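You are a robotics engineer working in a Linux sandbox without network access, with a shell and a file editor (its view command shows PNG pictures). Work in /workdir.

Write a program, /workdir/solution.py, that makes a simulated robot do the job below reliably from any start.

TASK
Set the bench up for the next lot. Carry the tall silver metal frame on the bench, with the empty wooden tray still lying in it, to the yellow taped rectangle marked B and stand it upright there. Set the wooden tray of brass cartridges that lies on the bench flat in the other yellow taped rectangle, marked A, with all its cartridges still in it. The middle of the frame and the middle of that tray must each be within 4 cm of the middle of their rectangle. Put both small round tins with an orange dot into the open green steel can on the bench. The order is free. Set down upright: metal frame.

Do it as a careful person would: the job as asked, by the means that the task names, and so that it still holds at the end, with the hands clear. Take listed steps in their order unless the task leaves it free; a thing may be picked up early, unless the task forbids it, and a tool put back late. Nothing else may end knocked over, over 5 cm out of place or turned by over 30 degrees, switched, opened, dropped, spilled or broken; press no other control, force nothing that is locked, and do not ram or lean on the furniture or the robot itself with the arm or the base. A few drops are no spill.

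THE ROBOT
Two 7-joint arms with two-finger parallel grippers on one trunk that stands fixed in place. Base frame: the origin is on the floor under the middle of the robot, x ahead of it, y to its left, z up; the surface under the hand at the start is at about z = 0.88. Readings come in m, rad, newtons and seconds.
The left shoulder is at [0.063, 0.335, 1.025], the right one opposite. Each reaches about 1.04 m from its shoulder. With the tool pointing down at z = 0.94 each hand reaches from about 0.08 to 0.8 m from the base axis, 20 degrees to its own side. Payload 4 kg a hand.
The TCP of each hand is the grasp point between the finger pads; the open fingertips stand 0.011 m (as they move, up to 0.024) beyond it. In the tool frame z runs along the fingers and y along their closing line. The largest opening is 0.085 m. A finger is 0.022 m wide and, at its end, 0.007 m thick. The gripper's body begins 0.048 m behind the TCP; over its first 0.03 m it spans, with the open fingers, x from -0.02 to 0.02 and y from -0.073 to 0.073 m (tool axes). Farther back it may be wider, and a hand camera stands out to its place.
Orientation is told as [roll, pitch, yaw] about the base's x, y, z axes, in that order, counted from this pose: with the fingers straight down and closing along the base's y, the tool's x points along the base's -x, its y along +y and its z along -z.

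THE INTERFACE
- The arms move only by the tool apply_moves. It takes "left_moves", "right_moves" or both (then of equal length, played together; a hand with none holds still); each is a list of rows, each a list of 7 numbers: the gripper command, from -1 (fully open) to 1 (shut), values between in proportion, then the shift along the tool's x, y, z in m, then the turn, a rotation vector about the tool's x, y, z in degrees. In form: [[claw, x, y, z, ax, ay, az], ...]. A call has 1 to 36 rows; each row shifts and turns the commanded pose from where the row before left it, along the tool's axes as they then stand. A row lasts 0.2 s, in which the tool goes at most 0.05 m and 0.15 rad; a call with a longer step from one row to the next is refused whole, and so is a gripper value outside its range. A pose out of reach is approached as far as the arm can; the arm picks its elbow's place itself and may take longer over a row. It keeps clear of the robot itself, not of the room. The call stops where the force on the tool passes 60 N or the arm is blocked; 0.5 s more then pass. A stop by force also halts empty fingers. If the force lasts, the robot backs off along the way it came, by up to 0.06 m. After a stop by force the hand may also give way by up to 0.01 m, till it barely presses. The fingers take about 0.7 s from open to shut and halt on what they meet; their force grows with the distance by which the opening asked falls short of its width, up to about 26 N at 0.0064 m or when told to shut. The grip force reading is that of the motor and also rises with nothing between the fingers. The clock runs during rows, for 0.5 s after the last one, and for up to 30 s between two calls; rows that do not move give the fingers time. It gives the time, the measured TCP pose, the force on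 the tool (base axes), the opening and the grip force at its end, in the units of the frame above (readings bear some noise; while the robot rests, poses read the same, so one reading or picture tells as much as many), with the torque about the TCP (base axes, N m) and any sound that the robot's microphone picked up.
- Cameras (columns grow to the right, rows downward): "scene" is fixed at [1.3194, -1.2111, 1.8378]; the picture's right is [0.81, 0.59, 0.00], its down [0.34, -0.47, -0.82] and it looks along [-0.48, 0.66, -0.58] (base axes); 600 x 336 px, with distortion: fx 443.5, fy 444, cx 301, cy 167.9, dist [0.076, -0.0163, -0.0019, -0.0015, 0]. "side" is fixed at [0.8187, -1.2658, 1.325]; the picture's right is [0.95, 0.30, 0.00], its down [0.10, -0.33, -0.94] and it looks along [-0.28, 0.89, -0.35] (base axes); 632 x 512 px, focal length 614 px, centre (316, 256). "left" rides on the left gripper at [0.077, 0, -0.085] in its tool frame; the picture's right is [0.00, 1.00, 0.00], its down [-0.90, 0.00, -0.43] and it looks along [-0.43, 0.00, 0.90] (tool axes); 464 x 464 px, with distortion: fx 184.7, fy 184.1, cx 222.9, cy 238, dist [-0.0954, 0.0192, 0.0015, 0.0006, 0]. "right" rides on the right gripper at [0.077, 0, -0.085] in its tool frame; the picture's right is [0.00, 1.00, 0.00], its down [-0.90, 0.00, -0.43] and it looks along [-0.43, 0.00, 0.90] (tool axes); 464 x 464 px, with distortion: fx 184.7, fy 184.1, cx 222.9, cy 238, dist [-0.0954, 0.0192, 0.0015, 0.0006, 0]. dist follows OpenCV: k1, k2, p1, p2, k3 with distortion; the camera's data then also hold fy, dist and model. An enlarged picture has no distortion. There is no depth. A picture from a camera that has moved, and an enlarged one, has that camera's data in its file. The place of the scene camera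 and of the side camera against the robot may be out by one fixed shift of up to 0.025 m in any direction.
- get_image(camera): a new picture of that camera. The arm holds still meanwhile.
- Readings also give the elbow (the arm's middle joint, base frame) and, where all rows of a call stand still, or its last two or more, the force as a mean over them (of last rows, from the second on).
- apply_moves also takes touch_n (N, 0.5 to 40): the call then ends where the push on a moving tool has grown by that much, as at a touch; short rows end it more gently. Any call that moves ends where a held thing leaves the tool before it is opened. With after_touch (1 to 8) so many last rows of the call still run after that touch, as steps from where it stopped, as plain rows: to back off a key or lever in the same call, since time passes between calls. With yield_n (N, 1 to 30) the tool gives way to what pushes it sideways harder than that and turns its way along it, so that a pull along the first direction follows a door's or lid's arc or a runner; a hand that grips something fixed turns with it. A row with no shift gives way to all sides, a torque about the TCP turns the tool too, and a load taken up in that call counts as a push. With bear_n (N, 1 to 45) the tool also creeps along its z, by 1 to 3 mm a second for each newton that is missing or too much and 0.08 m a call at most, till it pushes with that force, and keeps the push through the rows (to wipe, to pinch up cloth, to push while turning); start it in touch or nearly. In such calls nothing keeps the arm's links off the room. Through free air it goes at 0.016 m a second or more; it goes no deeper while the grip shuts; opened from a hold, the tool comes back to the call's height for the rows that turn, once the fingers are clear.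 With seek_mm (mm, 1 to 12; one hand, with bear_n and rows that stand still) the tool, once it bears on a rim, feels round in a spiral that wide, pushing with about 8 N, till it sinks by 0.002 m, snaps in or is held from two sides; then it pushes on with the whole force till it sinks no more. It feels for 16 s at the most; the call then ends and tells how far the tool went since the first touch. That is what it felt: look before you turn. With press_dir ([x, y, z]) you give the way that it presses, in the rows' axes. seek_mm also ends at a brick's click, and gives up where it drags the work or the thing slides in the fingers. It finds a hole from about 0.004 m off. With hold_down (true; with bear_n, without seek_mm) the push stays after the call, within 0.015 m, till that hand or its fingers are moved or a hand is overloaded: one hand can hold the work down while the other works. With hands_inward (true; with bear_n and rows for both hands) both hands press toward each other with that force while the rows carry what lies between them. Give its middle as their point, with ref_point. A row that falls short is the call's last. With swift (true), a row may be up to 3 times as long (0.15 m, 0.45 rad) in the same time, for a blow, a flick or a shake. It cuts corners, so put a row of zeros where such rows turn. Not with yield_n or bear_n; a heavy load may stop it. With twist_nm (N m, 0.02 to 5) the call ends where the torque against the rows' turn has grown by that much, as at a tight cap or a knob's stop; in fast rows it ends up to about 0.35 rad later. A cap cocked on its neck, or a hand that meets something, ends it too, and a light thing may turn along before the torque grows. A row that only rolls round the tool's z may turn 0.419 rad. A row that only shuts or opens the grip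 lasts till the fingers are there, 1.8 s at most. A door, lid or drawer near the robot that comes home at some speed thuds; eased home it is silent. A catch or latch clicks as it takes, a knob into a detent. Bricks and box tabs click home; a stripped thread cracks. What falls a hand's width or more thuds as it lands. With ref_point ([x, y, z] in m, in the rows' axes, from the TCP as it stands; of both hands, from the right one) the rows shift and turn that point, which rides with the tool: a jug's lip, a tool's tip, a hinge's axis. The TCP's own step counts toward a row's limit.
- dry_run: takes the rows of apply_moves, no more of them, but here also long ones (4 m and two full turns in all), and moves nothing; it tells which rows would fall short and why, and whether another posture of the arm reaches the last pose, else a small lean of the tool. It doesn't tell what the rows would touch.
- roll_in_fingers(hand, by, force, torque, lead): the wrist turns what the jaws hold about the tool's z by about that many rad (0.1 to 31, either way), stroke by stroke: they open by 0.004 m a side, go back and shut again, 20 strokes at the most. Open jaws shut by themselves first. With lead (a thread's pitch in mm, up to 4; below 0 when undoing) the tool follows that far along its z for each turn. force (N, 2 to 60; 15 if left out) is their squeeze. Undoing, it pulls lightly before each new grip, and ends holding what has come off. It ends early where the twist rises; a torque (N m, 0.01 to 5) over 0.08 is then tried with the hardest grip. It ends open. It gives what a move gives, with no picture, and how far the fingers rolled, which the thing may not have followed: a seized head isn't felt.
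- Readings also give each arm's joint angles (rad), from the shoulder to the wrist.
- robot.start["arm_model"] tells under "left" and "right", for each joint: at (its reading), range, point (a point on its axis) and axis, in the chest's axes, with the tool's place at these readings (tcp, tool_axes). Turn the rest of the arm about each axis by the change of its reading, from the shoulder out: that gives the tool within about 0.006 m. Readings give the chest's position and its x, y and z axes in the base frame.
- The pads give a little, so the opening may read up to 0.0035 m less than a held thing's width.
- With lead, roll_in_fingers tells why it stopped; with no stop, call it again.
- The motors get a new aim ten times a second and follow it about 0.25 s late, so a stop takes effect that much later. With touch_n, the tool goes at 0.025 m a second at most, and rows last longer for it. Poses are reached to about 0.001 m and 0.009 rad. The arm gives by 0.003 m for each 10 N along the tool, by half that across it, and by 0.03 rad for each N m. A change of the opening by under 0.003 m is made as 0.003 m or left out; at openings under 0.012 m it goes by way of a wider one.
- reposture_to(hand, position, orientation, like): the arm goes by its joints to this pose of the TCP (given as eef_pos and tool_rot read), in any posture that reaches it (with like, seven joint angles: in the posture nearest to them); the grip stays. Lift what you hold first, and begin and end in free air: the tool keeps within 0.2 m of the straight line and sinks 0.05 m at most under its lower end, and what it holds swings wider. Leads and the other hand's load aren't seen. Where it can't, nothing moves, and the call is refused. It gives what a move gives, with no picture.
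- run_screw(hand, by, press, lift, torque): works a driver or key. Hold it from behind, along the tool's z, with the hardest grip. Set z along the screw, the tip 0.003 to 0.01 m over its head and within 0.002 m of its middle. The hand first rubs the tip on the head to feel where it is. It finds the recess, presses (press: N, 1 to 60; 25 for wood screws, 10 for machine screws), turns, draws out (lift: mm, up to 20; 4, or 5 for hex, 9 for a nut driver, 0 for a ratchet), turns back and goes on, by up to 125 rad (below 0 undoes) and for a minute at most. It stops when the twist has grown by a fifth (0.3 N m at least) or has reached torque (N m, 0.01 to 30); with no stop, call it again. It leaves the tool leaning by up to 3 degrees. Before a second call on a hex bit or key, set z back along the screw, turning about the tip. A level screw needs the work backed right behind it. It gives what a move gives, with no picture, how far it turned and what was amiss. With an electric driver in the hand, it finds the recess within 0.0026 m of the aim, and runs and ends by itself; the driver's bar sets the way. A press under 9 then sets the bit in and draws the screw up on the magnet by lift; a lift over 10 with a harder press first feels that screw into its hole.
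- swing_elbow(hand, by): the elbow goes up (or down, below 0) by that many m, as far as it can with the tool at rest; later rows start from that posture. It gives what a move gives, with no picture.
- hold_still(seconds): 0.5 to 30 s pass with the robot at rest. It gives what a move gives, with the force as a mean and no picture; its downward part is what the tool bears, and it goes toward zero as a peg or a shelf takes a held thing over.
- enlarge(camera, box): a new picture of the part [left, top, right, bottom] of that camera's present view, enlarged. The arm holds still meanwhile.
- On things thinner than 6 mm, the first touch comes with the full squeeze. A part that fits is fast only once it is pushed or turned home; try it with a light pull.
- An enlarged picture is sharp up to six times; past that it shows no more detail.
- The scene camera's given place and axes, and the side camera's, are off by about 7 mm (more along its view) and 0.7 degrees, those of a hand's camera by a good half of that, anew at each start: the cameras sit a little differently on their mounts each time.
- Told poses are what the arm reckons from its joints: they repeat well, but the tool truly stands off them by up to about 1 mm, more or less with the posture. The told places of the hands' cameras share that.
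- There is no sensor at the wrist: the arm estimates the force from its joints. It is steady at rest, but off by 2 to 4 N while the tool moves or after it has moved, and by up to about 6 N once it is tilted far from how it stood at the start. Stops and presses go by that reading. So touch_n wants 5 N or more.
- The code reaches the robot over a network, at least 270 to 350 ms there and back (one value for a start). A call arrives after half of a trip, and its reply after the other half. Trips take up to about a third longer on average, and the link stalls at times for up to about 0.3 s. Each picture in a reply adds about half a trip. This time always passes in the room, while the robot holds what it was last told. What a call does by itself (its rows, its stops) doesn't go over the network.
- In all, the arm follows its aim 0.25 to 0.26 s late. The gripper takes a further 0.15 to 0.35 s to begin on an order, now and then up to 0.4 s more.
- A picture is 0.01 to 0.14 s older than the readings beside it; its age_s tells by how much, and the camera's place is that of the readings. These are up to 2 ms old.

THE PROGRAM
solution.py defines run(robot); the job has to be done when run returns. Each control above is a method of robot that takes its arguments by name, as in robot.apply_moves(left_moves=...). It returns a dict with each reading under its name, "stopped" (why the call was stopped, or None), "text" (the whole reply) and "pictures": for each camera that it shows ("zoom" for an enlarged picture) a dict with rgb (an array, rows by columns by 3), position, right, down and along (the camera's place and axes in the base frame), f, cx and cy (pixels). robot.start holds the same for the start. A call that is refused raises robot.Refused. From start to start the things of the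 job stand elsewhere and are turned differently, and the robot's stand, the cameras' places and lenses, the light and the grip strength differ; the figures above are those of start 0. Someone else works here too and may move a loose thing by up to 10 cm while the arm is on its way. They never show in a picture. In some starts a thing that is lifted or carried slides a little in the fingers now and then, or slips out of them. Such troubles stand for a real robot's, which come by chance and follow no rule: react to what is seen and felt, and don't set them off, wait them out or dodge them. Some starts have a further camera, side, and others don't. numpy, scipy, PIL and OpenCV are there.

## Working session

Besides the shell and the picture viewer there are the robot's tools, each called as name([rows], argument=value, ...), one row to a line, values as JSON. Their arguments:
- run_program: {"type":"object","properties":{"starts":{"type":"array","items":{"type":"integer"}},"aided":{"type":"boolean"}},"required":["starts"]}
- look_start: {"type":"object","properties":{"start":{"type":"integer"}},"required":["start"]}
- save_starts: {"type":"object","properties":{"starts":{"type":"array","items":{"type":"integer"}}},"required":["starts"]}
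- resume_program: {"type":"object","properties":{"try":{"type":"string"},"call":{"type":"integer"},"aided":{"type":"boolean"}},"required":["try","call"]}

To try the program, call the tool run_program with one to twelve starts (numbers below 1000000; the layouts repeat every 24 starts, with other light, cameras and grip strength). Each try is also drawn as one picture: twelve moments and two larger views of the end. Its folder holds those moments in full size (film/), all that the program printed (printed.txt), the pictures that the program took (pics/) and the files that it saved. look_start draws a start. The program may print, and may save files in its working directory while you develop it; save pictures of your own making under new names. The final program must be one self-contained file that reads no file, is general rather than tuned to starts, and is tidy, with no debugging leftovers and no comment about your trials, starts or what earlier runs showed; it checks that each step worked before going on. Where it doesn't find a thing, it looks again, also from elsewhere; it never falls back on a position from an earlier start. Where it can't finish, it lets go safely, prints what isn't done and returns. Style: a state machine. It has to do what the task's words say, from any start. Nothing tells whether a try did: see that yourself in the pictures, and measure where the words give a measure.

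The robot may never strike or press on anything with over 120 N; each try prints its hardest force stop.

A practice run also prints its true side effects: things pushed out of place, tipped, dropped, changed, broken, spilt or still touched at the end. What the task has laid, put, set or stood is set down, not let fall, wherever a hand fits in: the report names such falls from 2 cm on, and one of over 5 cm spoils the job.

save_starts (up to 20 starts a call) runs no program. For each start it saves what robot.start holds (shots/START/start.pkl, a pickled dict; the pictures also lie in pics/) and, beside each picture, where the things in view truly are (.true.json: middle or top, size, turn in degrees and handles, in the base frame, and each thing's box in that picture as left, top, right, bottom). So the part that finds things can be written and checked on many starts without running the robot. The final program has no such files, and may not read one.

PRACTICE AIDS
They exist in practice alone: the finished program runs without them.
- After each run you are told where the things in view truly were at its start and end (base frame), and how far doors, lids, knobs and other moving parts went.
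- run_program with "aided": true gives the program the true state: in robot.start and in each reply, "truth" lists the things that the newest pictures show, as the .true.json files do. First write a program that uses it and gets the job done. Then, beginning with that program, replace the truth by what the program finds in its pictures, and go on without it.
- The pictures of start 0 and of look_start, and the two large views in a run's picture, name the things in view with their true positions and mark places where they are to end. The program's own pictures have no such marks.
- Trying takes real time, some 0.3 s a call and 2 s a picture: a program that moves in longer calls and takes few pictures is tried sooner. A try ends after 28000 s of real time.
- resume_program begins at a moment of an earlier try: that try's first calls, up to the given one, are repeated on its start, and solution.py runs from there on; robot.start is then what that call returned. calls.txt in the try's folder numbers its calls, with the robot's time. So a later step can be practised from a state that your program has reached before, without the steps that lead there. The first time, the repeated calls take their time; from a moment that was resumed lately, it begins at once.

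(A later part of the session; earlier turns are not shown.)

run_program(starts=[144,145,146,147,148,149,150,151,152,153,154,155])

```text
start 144: the program ran to its end; ended at 465 s after 195 calls; force stops 0; side effects: none; picture: runs/036_start144/film.png
truly, at the start (base frame, m): metal frame middle [0.376, -0.264, 1.045], turned 88.0 degrees; taped spot B top [0.75, 0.02, 0.88], turned -90.0 degrees; part-filled wooden tray middle [0.466, -0.674, 0.893], turned 122.0 degrees; taped spot A top [0.75, -0.25, 0.88], turned -90.0 degrees; orange-dot desiccant tin middle [0.42, 0.379, 0.887], turned 87.0 degrees; lot 2208 steel can top [0.874, 0.211, 0.883], turned 94.0 degrees; orange-dot desiccant tin middle [0.33, 0.29, 0.887], turned 123.0 degrees; empty wooden tray middle [0.376, -0.264, 0.897], turned 88.0 degrees
truly, at the end (base frame, m): metal frame middle [0.749, 0.001, 1.045], turned 58.0 degrees; taped spot B top [0.75, 0.02, 0.88], turned -90.0 degrees; part-filled wooden tray middle [0.753, -0.25, 0.893], turned 90.0 degrees; taped spot A top [0.75, -0.25, 0.88], turned -90.0 degrees; orange-dot desiccant tin middle [0.828, 0.188, 0.891], turned 69.0 degrees; lot 2208 steel can top [0.874, 0.211, 0.883], turned 94.0 degrees; orange-dot desiccant tin middle [0.867, 0.227, 0.891], turned -132.0 degrees
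truly, parts that move: bench scale tare button slides from 0 (shut) to 2 (open) mm: -0 at the start, -0 to -0 on the way, -0 at the end; can lid turns from 0 (shut) to 103 (open) degrees: 103 at the start, 103 to 103 on the way, 103 at the end; left bench drawer slides from 0 (shut) to 360 (open) mm: 0 at the start, 0 to 0 on the way, 0 at the end; can latch turns from 0 (shut) to 70 (open) degrees: -0 at the start, -0 to -0 on the way, -0 at the end; reset button slides from 0 (shut) to 4 (open) mm: -0 at the start, -0 to -0 on the way, -0 at the end
The bench is set up.

start 145: the program ran to its end; ended at 323 s after 147 calls; force stops 0; side effects: none; picture: runs/036_start145/film.png
truly, at the start (base frame, m): metal frame middle [0.515, 0.041, 1.045], turned 30.0 degrees; taped spot B top [0.8, 0.07, 0.88], turned -90.0 degrees; part-filled wooden tray middle [0.643, -0.529, 0.893], turned -147.0 degrees; taped spot A top [0.8, -0.2, 0.88], turned -90.0 degrees; orange-dot desiccant tin middle [0.476, 0.313, 0.887], turned 11.0 degrees; orange-dot desiccant tin middle [0.555, 0.503, 0.887], turned 153.0 degrees; empty wooden tray middle [0.515, 0.041, 0.897], turned 30.0 degrees
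truly, at the end (base frame, m): metal frame middle [0.808, 0.072, 1.045], turned 65.0 degrees; taped spot B top [0.8, 0.07, 0.88], turned -90.0 degrees; part-filled wooden tray middle [0.804, -0.201, 0.893], turned -91.0 degrees; taped spot A top [0.8, -0.2, 0.88], turned -90.0 degrees; orange-dot desiccant tin middle [0.802, 0.291, 0.891], turned 34.0 degrees; lot 2208 steel can top [0.8, 0.31, 0.883], turned 90.0 degrees; orange-dot desiccant tin middle [0.746, 0.288, 0.891], turned 154.0 degrees
truly, parts that move: bench scale tare button slides from 0 (shut) to 2 (open) mm: -0 at the start, -0 to -0 on the way, -0 at the end; left bench drawer slides from 0 (shut) to 360 (open) mm: 0 at the start, 0 to 0 on the way, 0 at the end; can lid turns from 0 (shut) to 103 (open) degrees: 103 at the start, 103 to 103 on the way, 103 at the end; can latch turns from 0 (shut) to 70 (open) degrees: -0 at the start, -0 to -0 on the way, -0 at the end
The bench is set up.

start 146: the program ran to its end; ended at 403 s after 177 calls; force stops 0; side effects: none; picture: runs/036_start146/film.png
truly, at the start (base frame, m): metal frame middle [0.422, 0.072, 1.045], turned 53.0 degrees; taped spot B top [0.75, 0.07, 0.88], turned -90.0 degrees; part-filled wooden tray middle [0.402, -0.443, 0.893], turned -143.0 degrees; taped spot A top [0.75, -0.2, 0.88], turned -90.0 degrees; orange-dot desiccant tin middle [0.374, 0.261, 0.887], turned -60.0 degrees; orange-dot desiccant tin middle [0.325, 0.344, 0.887], turned 74.0 degrees; empty wooden tray middle [0.422, 0.072, 0.897], turned 53.0 degrees; brass cartridge middle [0.35, -0.374, 0.893], turned -50.0 degrees
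truly, at the end (base frame, m): metal frame middle [0.754, 0.07, 1.045], turned 58.0 degrees; taped spot B top [0.75, 0.07, 0.88], turned -90.0 degrees; part-filled wooden tray middle [0.755, -0.2, 0.893], turned -90.0 degrees; taped spot A top [0.75, -0.2, 0.88], turned -90.0 degrees; orange-dot desiccant tin middle [0.749, 0.29, 0.891], turned 18.0 degrees; lot 2208 steel can top [0.75, 0.31, 0.883], turned 90.0 degrees; orange-dot desiccant tin middle [0.692, 0.289, 0.891], turned 79.0 degrees
truly, parts that move: bench scale tare button slides from 0 (shut) to 2 (open) mm: -0 at the start, -0 to -0 on the way, -0 at the end; left bench drawer slides from 0 (shut) to 360 (open) mm: 0 at the start, 0 to 0 on the way, 0 at the end; can lid turns from 0 (shut) to 103 (open) degrees: 103 at the start, 103 to 103 on the way, 103 at the end; can latch turns from 0 (shut) to 70 (open) degrees: -0 at the start, -0 to -0 on the way, -0 at the end
Setback in carry_frame: the hand does not bear the frame's weight
The bench is set up.

start 147: the program ran to its end; ended at 416 s after 189 calls; force stops 0; side effects: none; picture: runs/036_start147/film.png
truly, at the start (base frame, m): metal frame middle [0.543, 0.007, 1.045], turned 71.0 degrees; taped spot B top [0.8, 0.02, 0.88], turned -90.0 degrees; part-filled wooden tray middle [0.466, -0.415, 0.893], turned -173.0 degrees; taped spot A top [0.8, -0.25, 0.88], turned -90.0 degrees; orange-dot desiccant tin middle [0.408, 0.352, 0.887], turned 129.0 degrees; orange-dot desiccant tin middle [0.561, 0.449, 0.887], turned 72.0 degrees; brass cartridge middle [0.452, -0.308, 0.893], turned -80.0 degrees; brass cartridge middle [0.455, -0.329, 0.893], turned -80.0 degrees; brass cartridge middle [0.458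, -0.351, 0.893], turned -80.0 degrees; empty wooden tray middle [0.543, 0.007, 0.897], turned 71.0 degrees; brass cartridge middle [0.461, -0.372, 0.893], turned -80.0 degrees
truly, at the end (base frame, m): metal frame middle [0.801, 0.022, 1.045], turned 64.0 degrees; taped spot B top [0.8, 0.02, 0.88], turned -90.0 degrees; part-filled wooden tray middle [0.807, -0.249, 0.893], turned -91.0 degrees; taped spot A top [0.8, -0.25, 0.88], turned -90.0 degrees; orange-dot desiccant tin middle [0.797, 0.24, 0.891], turned 132.0 degrees; lot 2208 steel can top [0.8, 0.26, 0.883], turned 90.0 degrees; orange-dot desiccant tin middle [0.742, 0.239, 0.891], turned 45.0 degrees
truly, parts that move: bench scale tare button slides from 0 (shut) to 2 (open) mm: -0 at the start, -0 to -0 on the way, -0 at the end; left bench drawer slides from 0 (shut) to 360 (open) mm: 0 at the start, 0 to 0 on the way, 0 at the end; can lid turns from 0 (shut) to 103 (open) degrees: 103 at the start, 103 to 103 on the way, 103 at the end; can latch turns from 0 (shut) to 70 (open) degrees: -0 at the start, -0 to -0 on the way, -0 at the end
The bench is set up.

start 148: the program ran to its end; ended at 421 s after 185 calls; force stops 0; side effects: none; picture: runs/036_start148/film.png
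truly, at the start (base frame, m): metal frame middle [0.524, 0.021, 1.045], turned -96.0 degrees; taped spot B top [0.8, 0.07, 0.88], turned -90.0 degrees; part-filled wooden tray middle [0.615, -0.627, 0.893], turned -83.0 degrees; taped spot A top [0.8, -0.2, 0.88], turned -90.0 degrees; orange-dot desiccant tin middle [0.496, 0.243, 0.887], turned -124.0 degrees; orange-dot desiccant tin middle [0.522, 0.411, 0.887], turned -111.0 degrees; empty wooden tray middle [0.524, 0.021, 0.897], turned -96.0 degrees
truly, at the end (base frame, m): metal frame middle [0.804, 0.07, 1.045], turned -64.0 degrees; taped spot B top [0.8, 0.07, 0.88], turned -90.0 degrees; part-filled wooden tray middle [0.804, -0.2, 0.893], turned -90.0 degrees; taped spot A top [0.8, -0.2, 0.88], turned -90.0 degrees; orange-dot desiccant tin middle [0.743, 0.29, 0.891], turned -105.0 degrees; lot 2208 steel can top [0.8, 0.31, 0.883], turned 90.0 degrees; orange-dot desiccant tin middle [0.802, 0.288, 0.891], turned -89.0 degrees
truly, parts that move: bench scale tare button slides from 0 (shut) to 2 (open) mm: -0 at the start, -0 to -0 on the way, -0 at the end; left bench drawer slides from 0 (shut) to 360 (open) mm: 0 at the start, 0 to 0 on the way, 0 at the end; can lid turns from 0 (shut) to 103 (open) degrees: 103 at the start, 103 to 103 on the way, 103 at the end; can latch turns from 0 (shut) to 70 (open) degrees: -0 at the start, -0 to -0 on the way, -0 at the end; right bench drawer slides from 0 (shut) to 360 (open) mm: 0 at the start, 0 to 0 on the way, 0 at the end
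The bench is set up.

start 149: the program ran to its end; ended at 501 s after 242 calls; force stops 0; side effects: none; picture: runs/036_start149/film.png
truly, at the start (base frame, m): metal frame middle [0.429, 0.056, 1.045], turned -134.0 degrees; taped spot B top [0.75, 0.07, 0.88], turned -90.0 degrees; part-filled wooden tray middle [0.524, -0.532, 0.893], turned -110.0 degrees; taped spot A top [0.75, -0.2, 0.88], turned -90.0 degrees; orange-dot desiccant tin middle [0.494, 0.405, 0.887], turned -12.0 degrees; orange-dot desiccant tin middle [0.367, 0.292, 0.887], turned 107.0 degrees; empty wooden tray middle [0.429, 0.056, 0.897], turned -134.0 degrees
truly, at the end (base frame, m): metal frame middle [0.751, 0.07, 1.045], turned 122.0 degrees; taped spot B top [0.75, 0.07, 0.88], turned -90.0 degrees; part-filled wooden tray middle [0.751, -0.199, 0.893], turned -90.0 degrees; taped spot A top [0.75, -0.2, 0.88], turned -90.0 degrees; orange-dot desiccant tin middle [0.751, 0.291, 0.891], turned 4.0 degrees; lot 2208 steel can top [0.75, 0.31, 0.883], turned 90.0 degrees; orange-dot desiccant tin middle [0.694, 0.29, 0.891], turned 116.0 degrees
truly, parts that move: bench scale tare button slides from 0 (shut) to 2 (open) mm: -0 at the start, -0 to -0 on the way, -0 at the end; left bench drawer slides from 0 (shut) to 360 (open) mm: 0 at the start, 0 to 0 on the way, 0 at the end; can lid turns from 0 (shut) to 103 (open) degrees: 103 at the start, 103 to 103 on the way, 103 at the end; can latch turns from 0 (shut) to 70 (open) degrees: -0 at the start, -0 to -0 on the way, -0 at the end; right bench drawer slides from 0 (shut) to 360 (open) mm: 0 at the start, 0 to 0 on the way, 0 at the end
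Setback in grasp: the tin is not where it was seen before
Not done: the tray of cartridges is not seen lying in A

start 150: the program ran to its end; ended at 347 s after 152 calls; force stops 0; side effects: none; picture: runs/036_start150/film.png
truly, at the start (base frame, m): metal frame middle [0.495, 0.044, 1.045], turned -16.0 degrees; taped spot B top [0.8, 0.12, 0.88], turned -90.0 degrees; part-filled wooden tray middle [0.593, -0.445, 0.893], turned -108.0 degrees; taped spot A top [0.8, -0.15, 0.88], turned -90.0 degrees; orange-dot desiccant tin middle [0.508, 0.467, 0.887], turned 0.0 degrees; orange-dot desiccant tin middle [0.495, 0.272, 0.887], turned -47.0 degrees; empty wooden tray middle [0.495, 0.044, 0.897], turned -16.0 degrees
truly, at the end (base frame, m): metal frame middle [0.795, 0.105, 1.045], turned -58.0 degrees; taped spot B top [0.8, 0.12, 0.88], turned -90.0 degrees; part-filled wooden tray middle [0.797, -0.149, 0.893], turned -90.0 degrees; taped spot A top [0.8, -0.15, 0.88], turned -90.0 degrees; orange-dot desiccant tin middle [0.682, 0.299, 0.891], turned -51.0 degrees; lot 2208 steel can top [0.743, 0.325, 0.883], turned 95.0 degrees; orange-dot desiccant tin middle [0.74, 0.341, 0.891], turned -46.0 degrees
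truly, parts that move: bench scale tare button slides from 0 (shut) to 2 (open) mm: -0 at the start, -0 to -0 on the way, -0 at the end; left bench drawer slides from 0 (shut) to 360 (open) mm: 0 at the start, 0 to 0 on the way, 0 at the end; can lid turns from 0 (shut) to 103 (open) degrees: 103 at the start, 103 to 103 on the way, 103 at the end; can latch turns from 0 (shut) to 70 (open) degrees: -0 at the start, -0 to -0 on the way, -0 at the end
The bench is set up.

start 151: the program ran to its end; ended at 525 s after 238 calls; force stops 0; side effects: none; picture: runs/036_start151/film.png
truly, at the start (base frame, m): metal frame middle [0.408, 0.055, 1.045], turned 10.0 degrees; taped spot B top [0.75, 0.07, 0.88], turned -90.0 degrees; part-filled wooden tray middle [0.398, -0.438, 0.893], turned -170.0 degrees; taped spot A top [0.75, -0.2, 0.88], turned -90.0 degrees; orange-dot desiccant tin middle [0.471, 0.345, 0.887], turned 64.0 degrees; orange-dot desiccant tin middle [0.446, 0.456, 0.887], turned 36.0 degrees; can lid middle [0.589, 0.308, 1.209], turned to 103.0 degrees (shut 0.0, open 103.0); can latch middle [0.597, 0.308, 1.372], turned to -0.0 degrees (shut 0.0, open 70.0); empty wooden tray middle [0.408, 0.055, 0.897], turned 10.0 degrees; brass cartridge middle [0.379, -0.332, 0.893], turned -77.0 degrees; brass cartridge middle [0.382, -0.353, 0.893], turned -77.0 degrees; brass cartridge middle [0.386, -0.374, 0.893], turned -77.0 degrees
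truly, at the end (base frame, m): metal frame middle [0.746, 0.068, 1.045], turned -59.0 degrees; taped spot B top [0.75, 0.07, 0.88], turned -90.0 degrees; part-filled wooden tray middle [0.746, -0.2, 0.893], turned 91.0 degrees; taped spot A top [0.75, -0.2, 0.88], turned -90.0 degrees; orange-dot desiccant tin middle [0.714, 0.273, 0.891], turned 85.0 degrees; orange-dot desiccant tin middle [0.769, 0.267, 0.891], turned 152.0 degrees; can latch middle [0.597, 0.308, 1.372], turned to -0.0 degrees (shut 0.0, open 70.0); can lid middle [0.589, 0.308, 1.209], turned to 103.0 degrees (shut 0.0, open 103.0)
truly, parts that move: can lid turns from 0 (shut) to 103 (open) degrees: 103 at the start, 103 to 103 on the way, 103 at the end; can latch turns from 0 (shut) to 70 (open) degrees: -0 at the start, -0 to -0 on the way, -0 at the end; bench scale tare button slides from 0 (shut) to 2 (open) mm: -0 at the start, -0 to -0 on the way, -0 at the end; left bench drawer slides from 0 (shut) to 360 (open) mm: 0 at the start, 0 to 0 on the way, 0 at the end; spray bottle trigger turns from 0 (shut) to 20 (open) degrees: -0 at the start, -0 to -0 on the way, -0 at the end; right bench drawer slides from 0 (shut) to 360 (open) mm: 0 at the start, 0 to 0 on the way, 0 at the end; grey belt start button slides from 0 (shut) to 4 (open) mm: -0 at the start, -0 to -0 on the way, -0 at the end; reset button slides from 0 (shut) to 4 (open) mm: -0 at the start, -0 to -0 on the way, -0 at the end
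Setback in grasp: the tin is not where it was seen before
The bench is set up.

start 152: the program ran to its end; ended at 393 s after 173 calls; force stops 0; side effects: none; picture: runs/036_start152/film.png
truly, at the start (base frame, m): metal frame middle [0.424, -0.213, 1.045], turned 4.0 degrees; taped spot B top [0.8, 0.07, 0.88], turned -90.0 degrees; part-filled wooden tray middle [0.556, -0.474, 0.893], turned 34.0 degrees; taped spot A top [0.8, -0.2, 0.88], turned -90.0 degrees; orange-dot desiccant tin middle [0.61, 0.1, 0.887], turned 46.0 degrees; orange-dot desiccant tin middle [0.462, 0.108, 0.887], turned -155.0 degrees; empty wooden tray middle [0.424, -0.213, 0.897], turned 4.0 degrees
truly, at the end (base frame, m): metal frame middle [0.799, 0.072, 1.045], turned 64.0 degrees; taped spot B top [0.8, 0.07, 0.88], turned -90.0 degrees; part-filled wooden tray middle [0.805, -0.2, 0.893], turned 90.0 degrees; taped spot A top [0.8, -0.2, 0.88], turned -90.0 degrees; orange-dot desiccant tin middle [0.742, 0.291, 0.891], turned 81.0 degrees; lot 2208 steel can top [0.8, 0.31, 0.883], turned 90.0 degrees; orange-dot desiccant tin middle [0.798, 0.291, 0.891], turned -121.0 degrees
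truly, parts that move: can lid turns from 0 (shut) to 103 (open) degrees: 103 at the start, 103 to 103 on the way, 103 at the end; can latch turns from 0 (shut) to 70 (open) degrees: -0 at the start, -0 to -0 on the way, -0 at the end; bench scale tare button slides from 0 (shut) to 2 (open) mm: -0 at the start, -0 to -0 on the way, -0 at the end; left bench drawer slides from 0 (shut) to 360 (open) mm: 0 at the start, 0 to 0 on the way, 0 at the end
Setback in grasp: the jaws are 0.000 m apart, so they do not hold the tin
The bench is set up.

start 153: the program ran to its end; ended at 502 s after 228 calls; force stops 0; side effects: none; picture: runs/036_start153/film.png
truly, at the start (base frame, m): metal frame middle [0.403, -0.196, 1.045], turned 36.0 degrees; taped spot B top [0.75, 0.07, 0.88], turned -90.0 degrees; part-filled wooden tray middle [0.416, -0.465, 0.893], turned 133.0 degrees; taped spot A top [0.75, -0.2, 0.88], turned -90.0 degrees; orange-dot desiccant tin middle [0.401, 0.065, 0.887], turned -149.0 degrees; orange-dot desiccant tin middle [0.377, 0.362, 0.887], turned 69.0 degrees; empty wooden tray middle [0.403, -0.196, 0.897], turned 36.0 degrees
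truly, at the end (base frame, m): metal frame middle [0.749, 0.068, 1.045], turned -50.0 degrees; taped spot B top [0.75, 0.07, 0.88], turned -90.0 degrees; part-filled wooden tray middle [0.749, -0.195, 0.893], turned 90.0 degrees; taped spot A top [0.75, -0.2, 0.88], turned -90.0 degrees; orange-dot desiccant tin middle [0.751, 0.29, 0.891], turned -87.0 degrees; lot 2208 steel can top [0.75, 0.31, 0.883], turned 90.0 degrees; orange-dot desiccant tin middle [0.693, 0.29, 0.891], turned 63.0 degrees
truly, parts that move: can lid turns from 0 (shut) to 103 (open) degrees: 103 at the start, 103 to 103 on the way, 103 at the end; can latch turns from 0 (shut) to 70 (open) degrees: -0 at the start, -0 to -0 on the way, -0 at the end; bench scale tare button slides from 0 (shut) to 2 (open) mm: -0 at the start, -0 to -0 on the way, -0 at the end; left bench drawer slides from 0 (shut) to 360 (open) mm: 0 at the start, 0 to 0 on the way, 0 at the end; right bench drawer slides from 0 (shut) to 360 (open) mm: 0 at the start, 0 to 0 on the way, 0 at the end; reset button slides from 0 (shut) to 4 (open) mm: -0 at the start, -0 to -0 on the way, -0 at the end
The bench is set up.

start 154: the program ran to its end; ended at 476 s after 203 calls; force stops 0; side effects: none; picture: runs/036_start154/film.png
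truly, at the start (base frame, m): metal frame middle [0.494, -0.187, 1.045], turned -72.0 degrees; taped spot B top [0.8, 0.07, 0.88], turned -90.0 degrees; part-filled wooden tray middle [0.559, -0.465, 0.893], turned 74.0 degrees; taped spot A top [0.8, -0.2, 0.88], turned -90.0 degrees; orange-dot desiccant tin middle [0.494, 0.134, 0.887], turned 151.0 degrees; lot 2208 steel can top [0.822, 0.267, 0.883], turned -88.0 degrees; orange-dot desiccant tin middle [0.428, 0.491, 0.887], turned -164.0 degrees; can lid middle [0.632, 0.261, 1.209], turned to 103.0 degrees (shut 0.0, open 103.0); can latch middle [0.64, 0.261, 1.372], turned to -0.0 degrees (shut 0.0, open 70.0); empty wooden tray middle [0.494, -0.187, 0.897], turned -72.0 degrees
truly, at the end (base frame, m): metal frame middle [0.795, 0.046, 1.045], turned -64.0 degrees; taped spot B top [0.8, 0.07, 0.88], turned -90.0 degrees; part-filled wooden tray middle [0.795, -0.201, 0.893], turned 90.0 degrees; taped spot A top [0.8, -0.2, 0.88], turned -90.0 degrees; orange-dot desiccant tin middle [0.757, 0.227, 0.891], turned -152.0 degrees; lot 2208 steel can top [0.822, 0.267, 0.883], turned -88.0 degrees; orange-dot desiccant tin middle [0.757, 0.232, 0.905], turned -167.0 degrees; can latch middle [0.64, 0.261, 1.372], turned to -0.0 degrees (shut 0.0, open 70.0); can lid middle [0.632, 0.261, 1.209], turned to 103.0 degrees (shut 0.0, open 103.0)
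truly, parts that move: can lid turns from 0 (shut) to 103 (open) degrees: 103 at the start, 103 to 103 on the way, 103 at the end; can latch turns from 0 (shut) to 70 (open) degrees: -0 at the start, -0 to -0 on the way, -0 at the end; bench scale tare button slides from 0 (shut) to 2 (open) mm: -0 at the start, -0 to -0 on the way, -0 at the end; left bench drawer slides from 0 (shut) to 360 (open) mm: 0 at the start, 0 to 0 on the way, 0 at the end; right bench drawer slides from 0 (shut) to 360 (open) mm: 0 at the start, 0 to 0 on the way, 0 at the end
The bench is set up.

start 155: the program ran to its end; ended at 393 s after 174 calls; force stops 0; side effects: none; picture: runs/036_start155/film.png
truly, at the start (base frame, m): metal frame middle [0.533, 0.038, 1.045], turned -27.0 degrees; taped spot B top [0.8, 0.12, 0.88], turned -90.0 degrees; part-filled wooden tray middle [0.704, -0.395, 0.893], turned 87.0 degrees; taped spot A top [0.8, -0.15, 0.88], turned -90.0 degrees; orange-dot desiccant tin middle [0.534, 0.415, 0.887], turned -152.0 degrees; orange-dot desiccant tin middle [0.481, 0.178, 0.887], turned 3.0 degrees; empty wooden tray middle [0.533, 0.038, 0.897], turned -27.0 degrees
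truly, at the end (base frame, m): metal frame middle [0.805, 0.107, 1.045], turned -64.0 degrees; taped spot B top [0.8, 0.12, 0.88], turned -90.0 degrees; part-filled wooden tray middle [0.803, -0.146, 0.893], turned 90.0 degrees; taped spot A top [0.8, -0.15, 0.88], turned -90.0 degrees; orange-dot desiccant tin middle [0.789, 0.315, 0.891], turned -149.0 degrees; lot 2208 steel can top [0.837, 0.328, 0.883], turned 86.0 degrees; orange-dot desiccant tin middle [0.843, 0.342, 0.891], turned -111.0 degrees
truly, parts that move: bench scale tare button slides from 0 (shut) to 2 (open) mm: -0 at the start, -0 to -0 on the way, -0 at the end; left bench drawer slides from 0 (shut) to 360 (open) mm: 0 at the start, 0 to 0 on the way, 0 at the end; can lid turns from 0 (shut) to 103 (open) degrees: 103 at the start, 103 to 103 on the way, 103 at the end; can latch turns from 0 (shut) to 70 (open) degrees: -0 at the start, -0 to -0 on the way, -0 at the end; right bench drawer slides from 0 (shut) to 360 (open) mm: 0 at the start, 0 to 0 on the way, 0 at the end
Not done: not both tins are seen in the can
```

View /workdir/runs/036_start149/film.png

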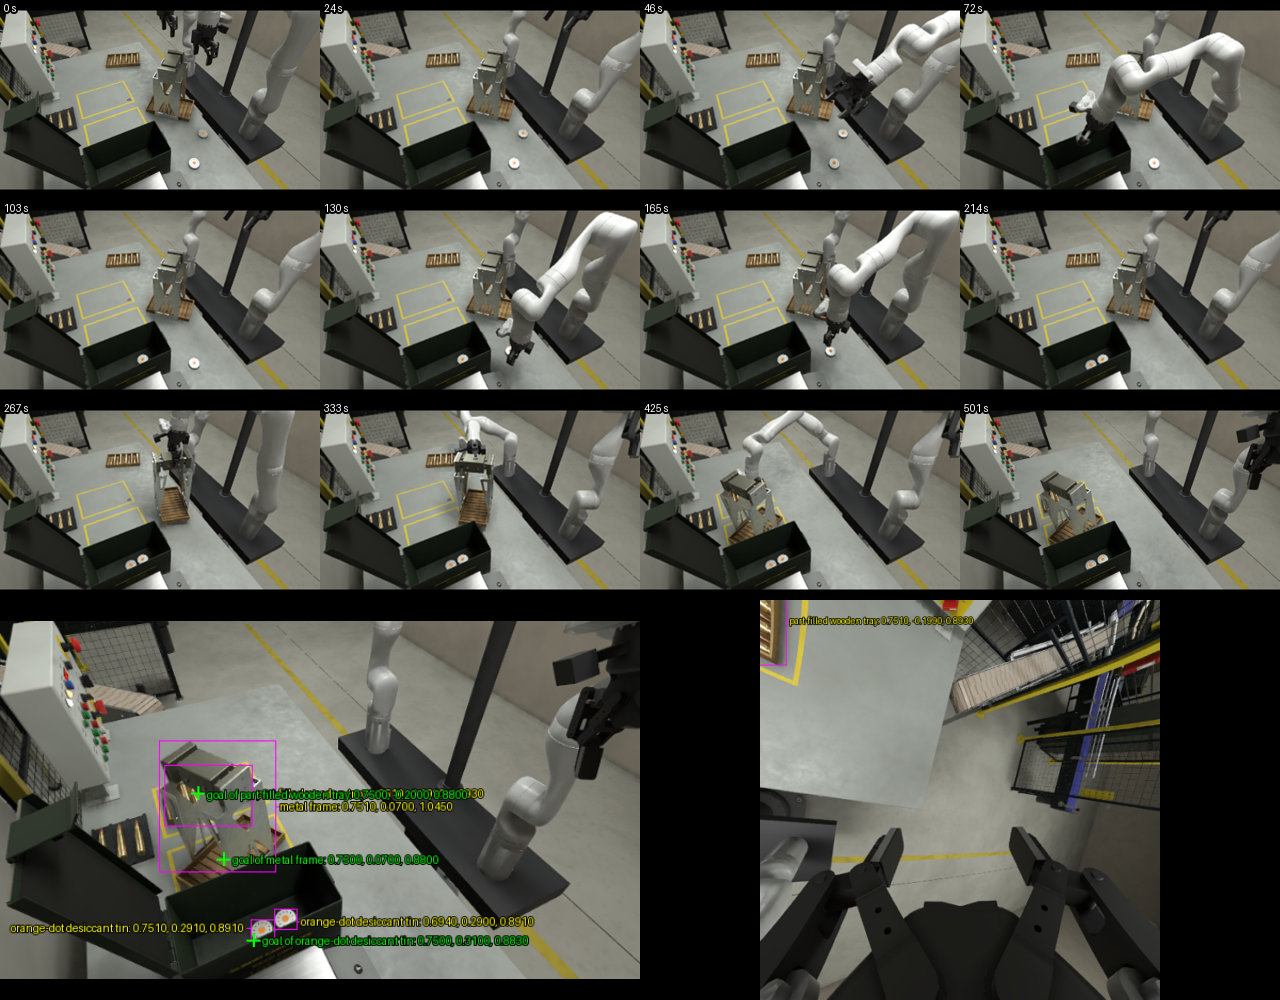

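```bash
cd /workdir && cat src/70_scene.py; ls runs/036_start149/pics | tail -40; tail -60 runs/036_start149/calls.txt | cut -c1-150
```

```text
# ----------------------------------------------------------------------------------------- the bench

class Scene:
    """What the pictures have shown of the bench. What has not been found is None."""

    TINS = 2
    TOLERANCE = 0.027           # of a thing's middle from that of its rectangle

    def __init__(self, hands):
        self.hands, self.views = hands, []
        self.rectangles, self.spots = None, None            # as found, the left one first; by their letters
        self.tray = self.frame = self.can = None
        self.earlier_places = [None] * 3                    # of these three, before the present survey
        self.tins = []                                      # on the bench
        self.tins_in_can = []                               # points in the can's axes
        self.measured_can = None                            # the can's place as seen from close by
        self.lost_at = None                                 # where a tin last slipped out of the jaws

    def known_places(self):
        """Of the tray, the frame and the can. To keep clear of one that is out of sight, it counts where it last stood."""
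        return [before if now is None else now for now, before in zip((self.tray, self.frame, self.can), self.earlier_places)]

    def obstacles(self, without=None):
        """Boxes round everything that is known to stand on the bench, but for the thing at the place `without`."""
        things = [(FITTINGS, self.rectangles and self.rectangles[0] * [1, 1, 0]),
                  *zip((TRAY, FRAME, CAN), self.known_places()), *((TIN, tin) for tin in self.tins)]
        return TRUNK + self.boxes_of(things, without)

    def screens(self, without=None):
        """Boxes round what hides other things from a camera."""
        things = [(FRAME_HULL, self.frame), ([CAN_BODY, CAN_LID], self.can), (TRAY, self.tray)]
        return self.boxes_of(things, without)

    @staticmethod
    def boxes_of(things, without):
        return [box for model, place in things if place is not None and place is not without for box in placed(model, place)]

    def missing(self):
        found = {"rectangles": self.spots, "tray": self.tray, "frame": self.frame, "can": self.can}
        names = [name for name, place in found.items() if place is None]
        return names + ["tins"] * (self.tins_not_found() and (not self.tins or self.lost_at is not None))

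    def tins_not_found(self):
        return len(self.tins) + len(self.tins_in_can) < self.TINS

    def in_place(self, thing, letter):
        return thing is not None and bool(self.spots) and apart(thing, self.spots[letter]) < self.TOLERANCE

    def not_done(self):
        checks = {"the frame is not seen standing in B": self.in_place(self.frame, "B"),
                  "the tray of cartridges is not seen lying in A": self.in_place(self.tray, "A"),
                  "not both tins are seen in the can": len(self.tins_in_can) >= self.TINS and not self.tins}
        return [text for text, holds in checks.items() if not holds]

    def begin_survey(self):
        self.earlier_places = self.known_places()
        self.tray = self.frame = self.can = None
        self.tins, self.views = [], []

    def update(self):
        """Add what the hands' cameras show now, and search all views for what is still missing."""
        self.views += [hand.look() for hand in self.hands]
        if self.frame is None:
            self.locate_frame()
        if self.tray is None:
            self.locate_tray()
        if self.can is None:
            self.locate_can()
        if self.spots is None:
            self.locate_spots()
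        self.locate_tins()

    def close_ups(self, place, radius, height=0.03):
        """Enlarged views of a place, from those cameras that show most of it, the nearer one first."""
        middle = on_bench(place, height)[:3, 3]
        hiding = [box for box in self.screens() if distances(middle - [0, 0, 0.015], [box]) > 0]
        for hand in sorted(self.hands, key=lambda hand: apart(hand.tool[:, 3], place)):
            if hand.look().shows(middle + 0.5 * radius * RING, hiding).mean() > 0.4:
                yield hand.enlarge(middle, radius)

    def locate_frame(self):
        place, quality = find_frame(self.views)
        if quality > 0.26:
            self.frame = place

    def locate_tray(self):
        hiding = self.screens()
        tray = find_tray(self.views, hiding)
        for view in self.close_ups(tray.place, 0.16):
            place, quality = fit_tray(view, tray.place, 0.028, hiding)
            end = fuller_end(view, place)
            if quality > 0.35 and abs(end) > 0.15:
                self.tray = place + [0, 0, np.pi * (end < 0)]
                return

    def locate_can(self):
        """The place measured from close by holds as long as the can is seen there."""
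        (can, quality), measured = find_can(self.views, self.screens()), self.measured_can
        if quality > 0.35:
            if measured is not None and apart(can, measured) < 0.018 and abs(wrap(can[2] - measured[2])) < 0.08:
                self.can = measured
            else:
                self.can, self.measured_can = can, None

    def measure_can(self, views, least_quality, pull):
        """Whether these close views show the can about where it was; they then give its place."""
        place, quality = fit(CAN_SHAPE, views, self.can, 0.02, 0.09, self.screens(self.can), pull)
        self.measured_can = None
        if quality > least_quality:
            self.can = self.measured_can = place
        return self.measured_can is not None

    def locate_spots(self):
        self.rectangles = find_spots(self.views)
        for spot, other in permutations(self.rectangles or [], 2):
            for view in self.close_ups(spot, 0.19, 0):
                letter = read_letter(view, spot)
                if letter:
                    self.spots = {letter: spot, "A" if letter == "B" else "B": other}
                    return

    def may_be_new_tin(self, place):
        """Whether a place is on the bench and clear of the tins found so far."""
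        on_it = not self.rectangles or distances(on_bench(place)[:3, 3], placed([BENCH_AREA], self.rectangles[0] * [1, 1, 0])) < 0
        return on_it and all(apart(place, tin) > 0.04 for tin in self.tins)

    def confirm_tin(self, place, fit_in):
        """Whether an enlarged view shows a tin at this place, which is then noted."""
        for view in self.close_ups(place, 0.07, TIN_HEIGHT):
            found = fit_in(view, place, 0.02, self.screens())
            if found.quality > TIN_PICK.least_quality:
                self.tins.append(found.place)
                return True
        return False

    def locate_tins(self):
        hiding, views = self.screens(), self.views[-len(self.hands):]
        dots = [dot for dot in find_dots(views, (0.68, 0.05), (0.4, 0.8), hiding) if self.may_be_new_tin(dot.place)]
        dots.sort(key=lambda dot: -fit(TIN_SHAPE, views, dot.place, 0.008, 0, hiding).quality - dot.quality)
        for rank, dot in enumerate(dots[:5]):
            if (rank == 0 or self.tins_not_found()) and self.may_be_new_tin(dot.place):
                self.confirm_tin(dot.place, fit_upright_tin)

    def locate_upturned_tin(self):
        """A tin that has fallen may lie upside down, and then only shows in enlarged views."""
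        tiles, obstacles = [np.array([x, y, 0]) for x, y in product((0.48, 0.88), (-0.5, -0.1, 0.3, 0.7))], self.obstacles()
        for tile in [self.lost_at, *sorted(tiles, key=lambda tile: apart(tile, self.lost_at))]:
            for view in self.close_ups(tile, 0.22, TIN_HEIGHT):
                for place, _ in find_discs(view, tile, 0.25, self.screens()):
                    in_the_open = view.shows(on_bench([place], TIN_HEIGHT)[:, :3, 3], obstacles).all()
                    if in_the_open and self.may_be_new_tin(place) and self.confirm_tin(place, fit_tin):
                        return

    def unknown_in_can(self, points):
        return [point for point in points if all(apart(point, known) > 0.04 for known in self.tins_in_can)]

    def note_tins_in_can(self, view):
        self.tins_in_can += self.unknown_in_can(find_tins_in_can(view, self.can))

    def note_release(self, views, point):
        """Count the tin that was let go at this point if the views show it; it may lie on top of the other one."""
        seen = [tin for view in views for tin in find_tins_in_can(view, self.can)]
        released = apply(np.linalg.inv(on_bench(self.can)), [point])[0]
        self.tins_in_can += (self.unknown_in_can(seen) or [tin for tin in seen if apart(tin, released) < 0.05])[:1]
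234_right.json
234_right.png
236_right.json
236_right.png
238_right.json
238_right.png
250_left.json
250_left.png
251_right.json
251_right.png
252_zoom.json
252_zoom.png
253_zoom.json
253_zoom.png
254_zoom.json
254_zoom.png
260_left.json
260_left.png
261_right.json
261_right.png
262_zoom.json
262_zoom.png
263_zoom.json
263_zoom.png
271_left.json
271_left.png
272_right.json
272_right.png
273_zoom.json
273_zoom.png
274_zoom.json
274_zoom.png
275_zoom.json
275_zoom.png
282_left.json
282_left.png
283_right.json
283_right.png
284_zoom.json
284_zoom.png
183 377.5 s reposture_to
184 380.7 s reposture_to
185 381.0 s get_image
186 381.4 s get_image
187 382.9 s enlarge
188 383.4 s enlarge
189 388.3 s enlarge
190 391.9 s reposture_to
191 394.2 s reposture_to
192 396.0 s apply_moves
193 399.1 s reposture_to
194 401.4 s reposture_to
195 401.6 s get_image
196 404.7 s apply_moves
197 405.0 s get_image
198 408.4 s apply_moves
199 408.6 s get_image
200 410.4 s apply_moves
201 425.2 s apply_moves
202 427.9 s apply_moves
203 429.5 s apply_moves
204 431.9 s apply_moves
205 434.2 s reposture_to
206 436.4 s reposture_to
207 439.6 s reposture_to
208 441.9 s reposture_to
209 443.9 s apply_moves
210 444.1 s get_image
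211 444.6 s get_image
212 445.9 s enlarge
213 446.4 s enlarge
214 449.7 s enlarge
215 452.2 s reposture_to
216 454.6 s reposture_to
217 457.0 s reposture_to
218 459.3 s reposture_to
219 459.6 s get_image
220 460.0 s get_image
221 460.7 s enlarge
222 462.2 s enlarge
223 465.0 s reposture_to
224 467.6 s reposture_to
225 470.2 s reposture_to
226 472.9 s reposture_to
227 475.6 s reposture_to
228 478.2 s reposture_to
229 478.5 s get_image
230 478.9 s get_image
231 479.7 s enlarge
232 480.3 s enlarge
233 481.8 s enlarge
234 484.7 s reposture_to
235 487.4 s reposture_to
236 490.1 s reposture_to
237 492.8 s reposture_to
238 495.5 s reposture_to
239 498.2 s reposture_to
240 498.5 s get_image
241 498.9 s get_image
242 500.7 s enlarge
```

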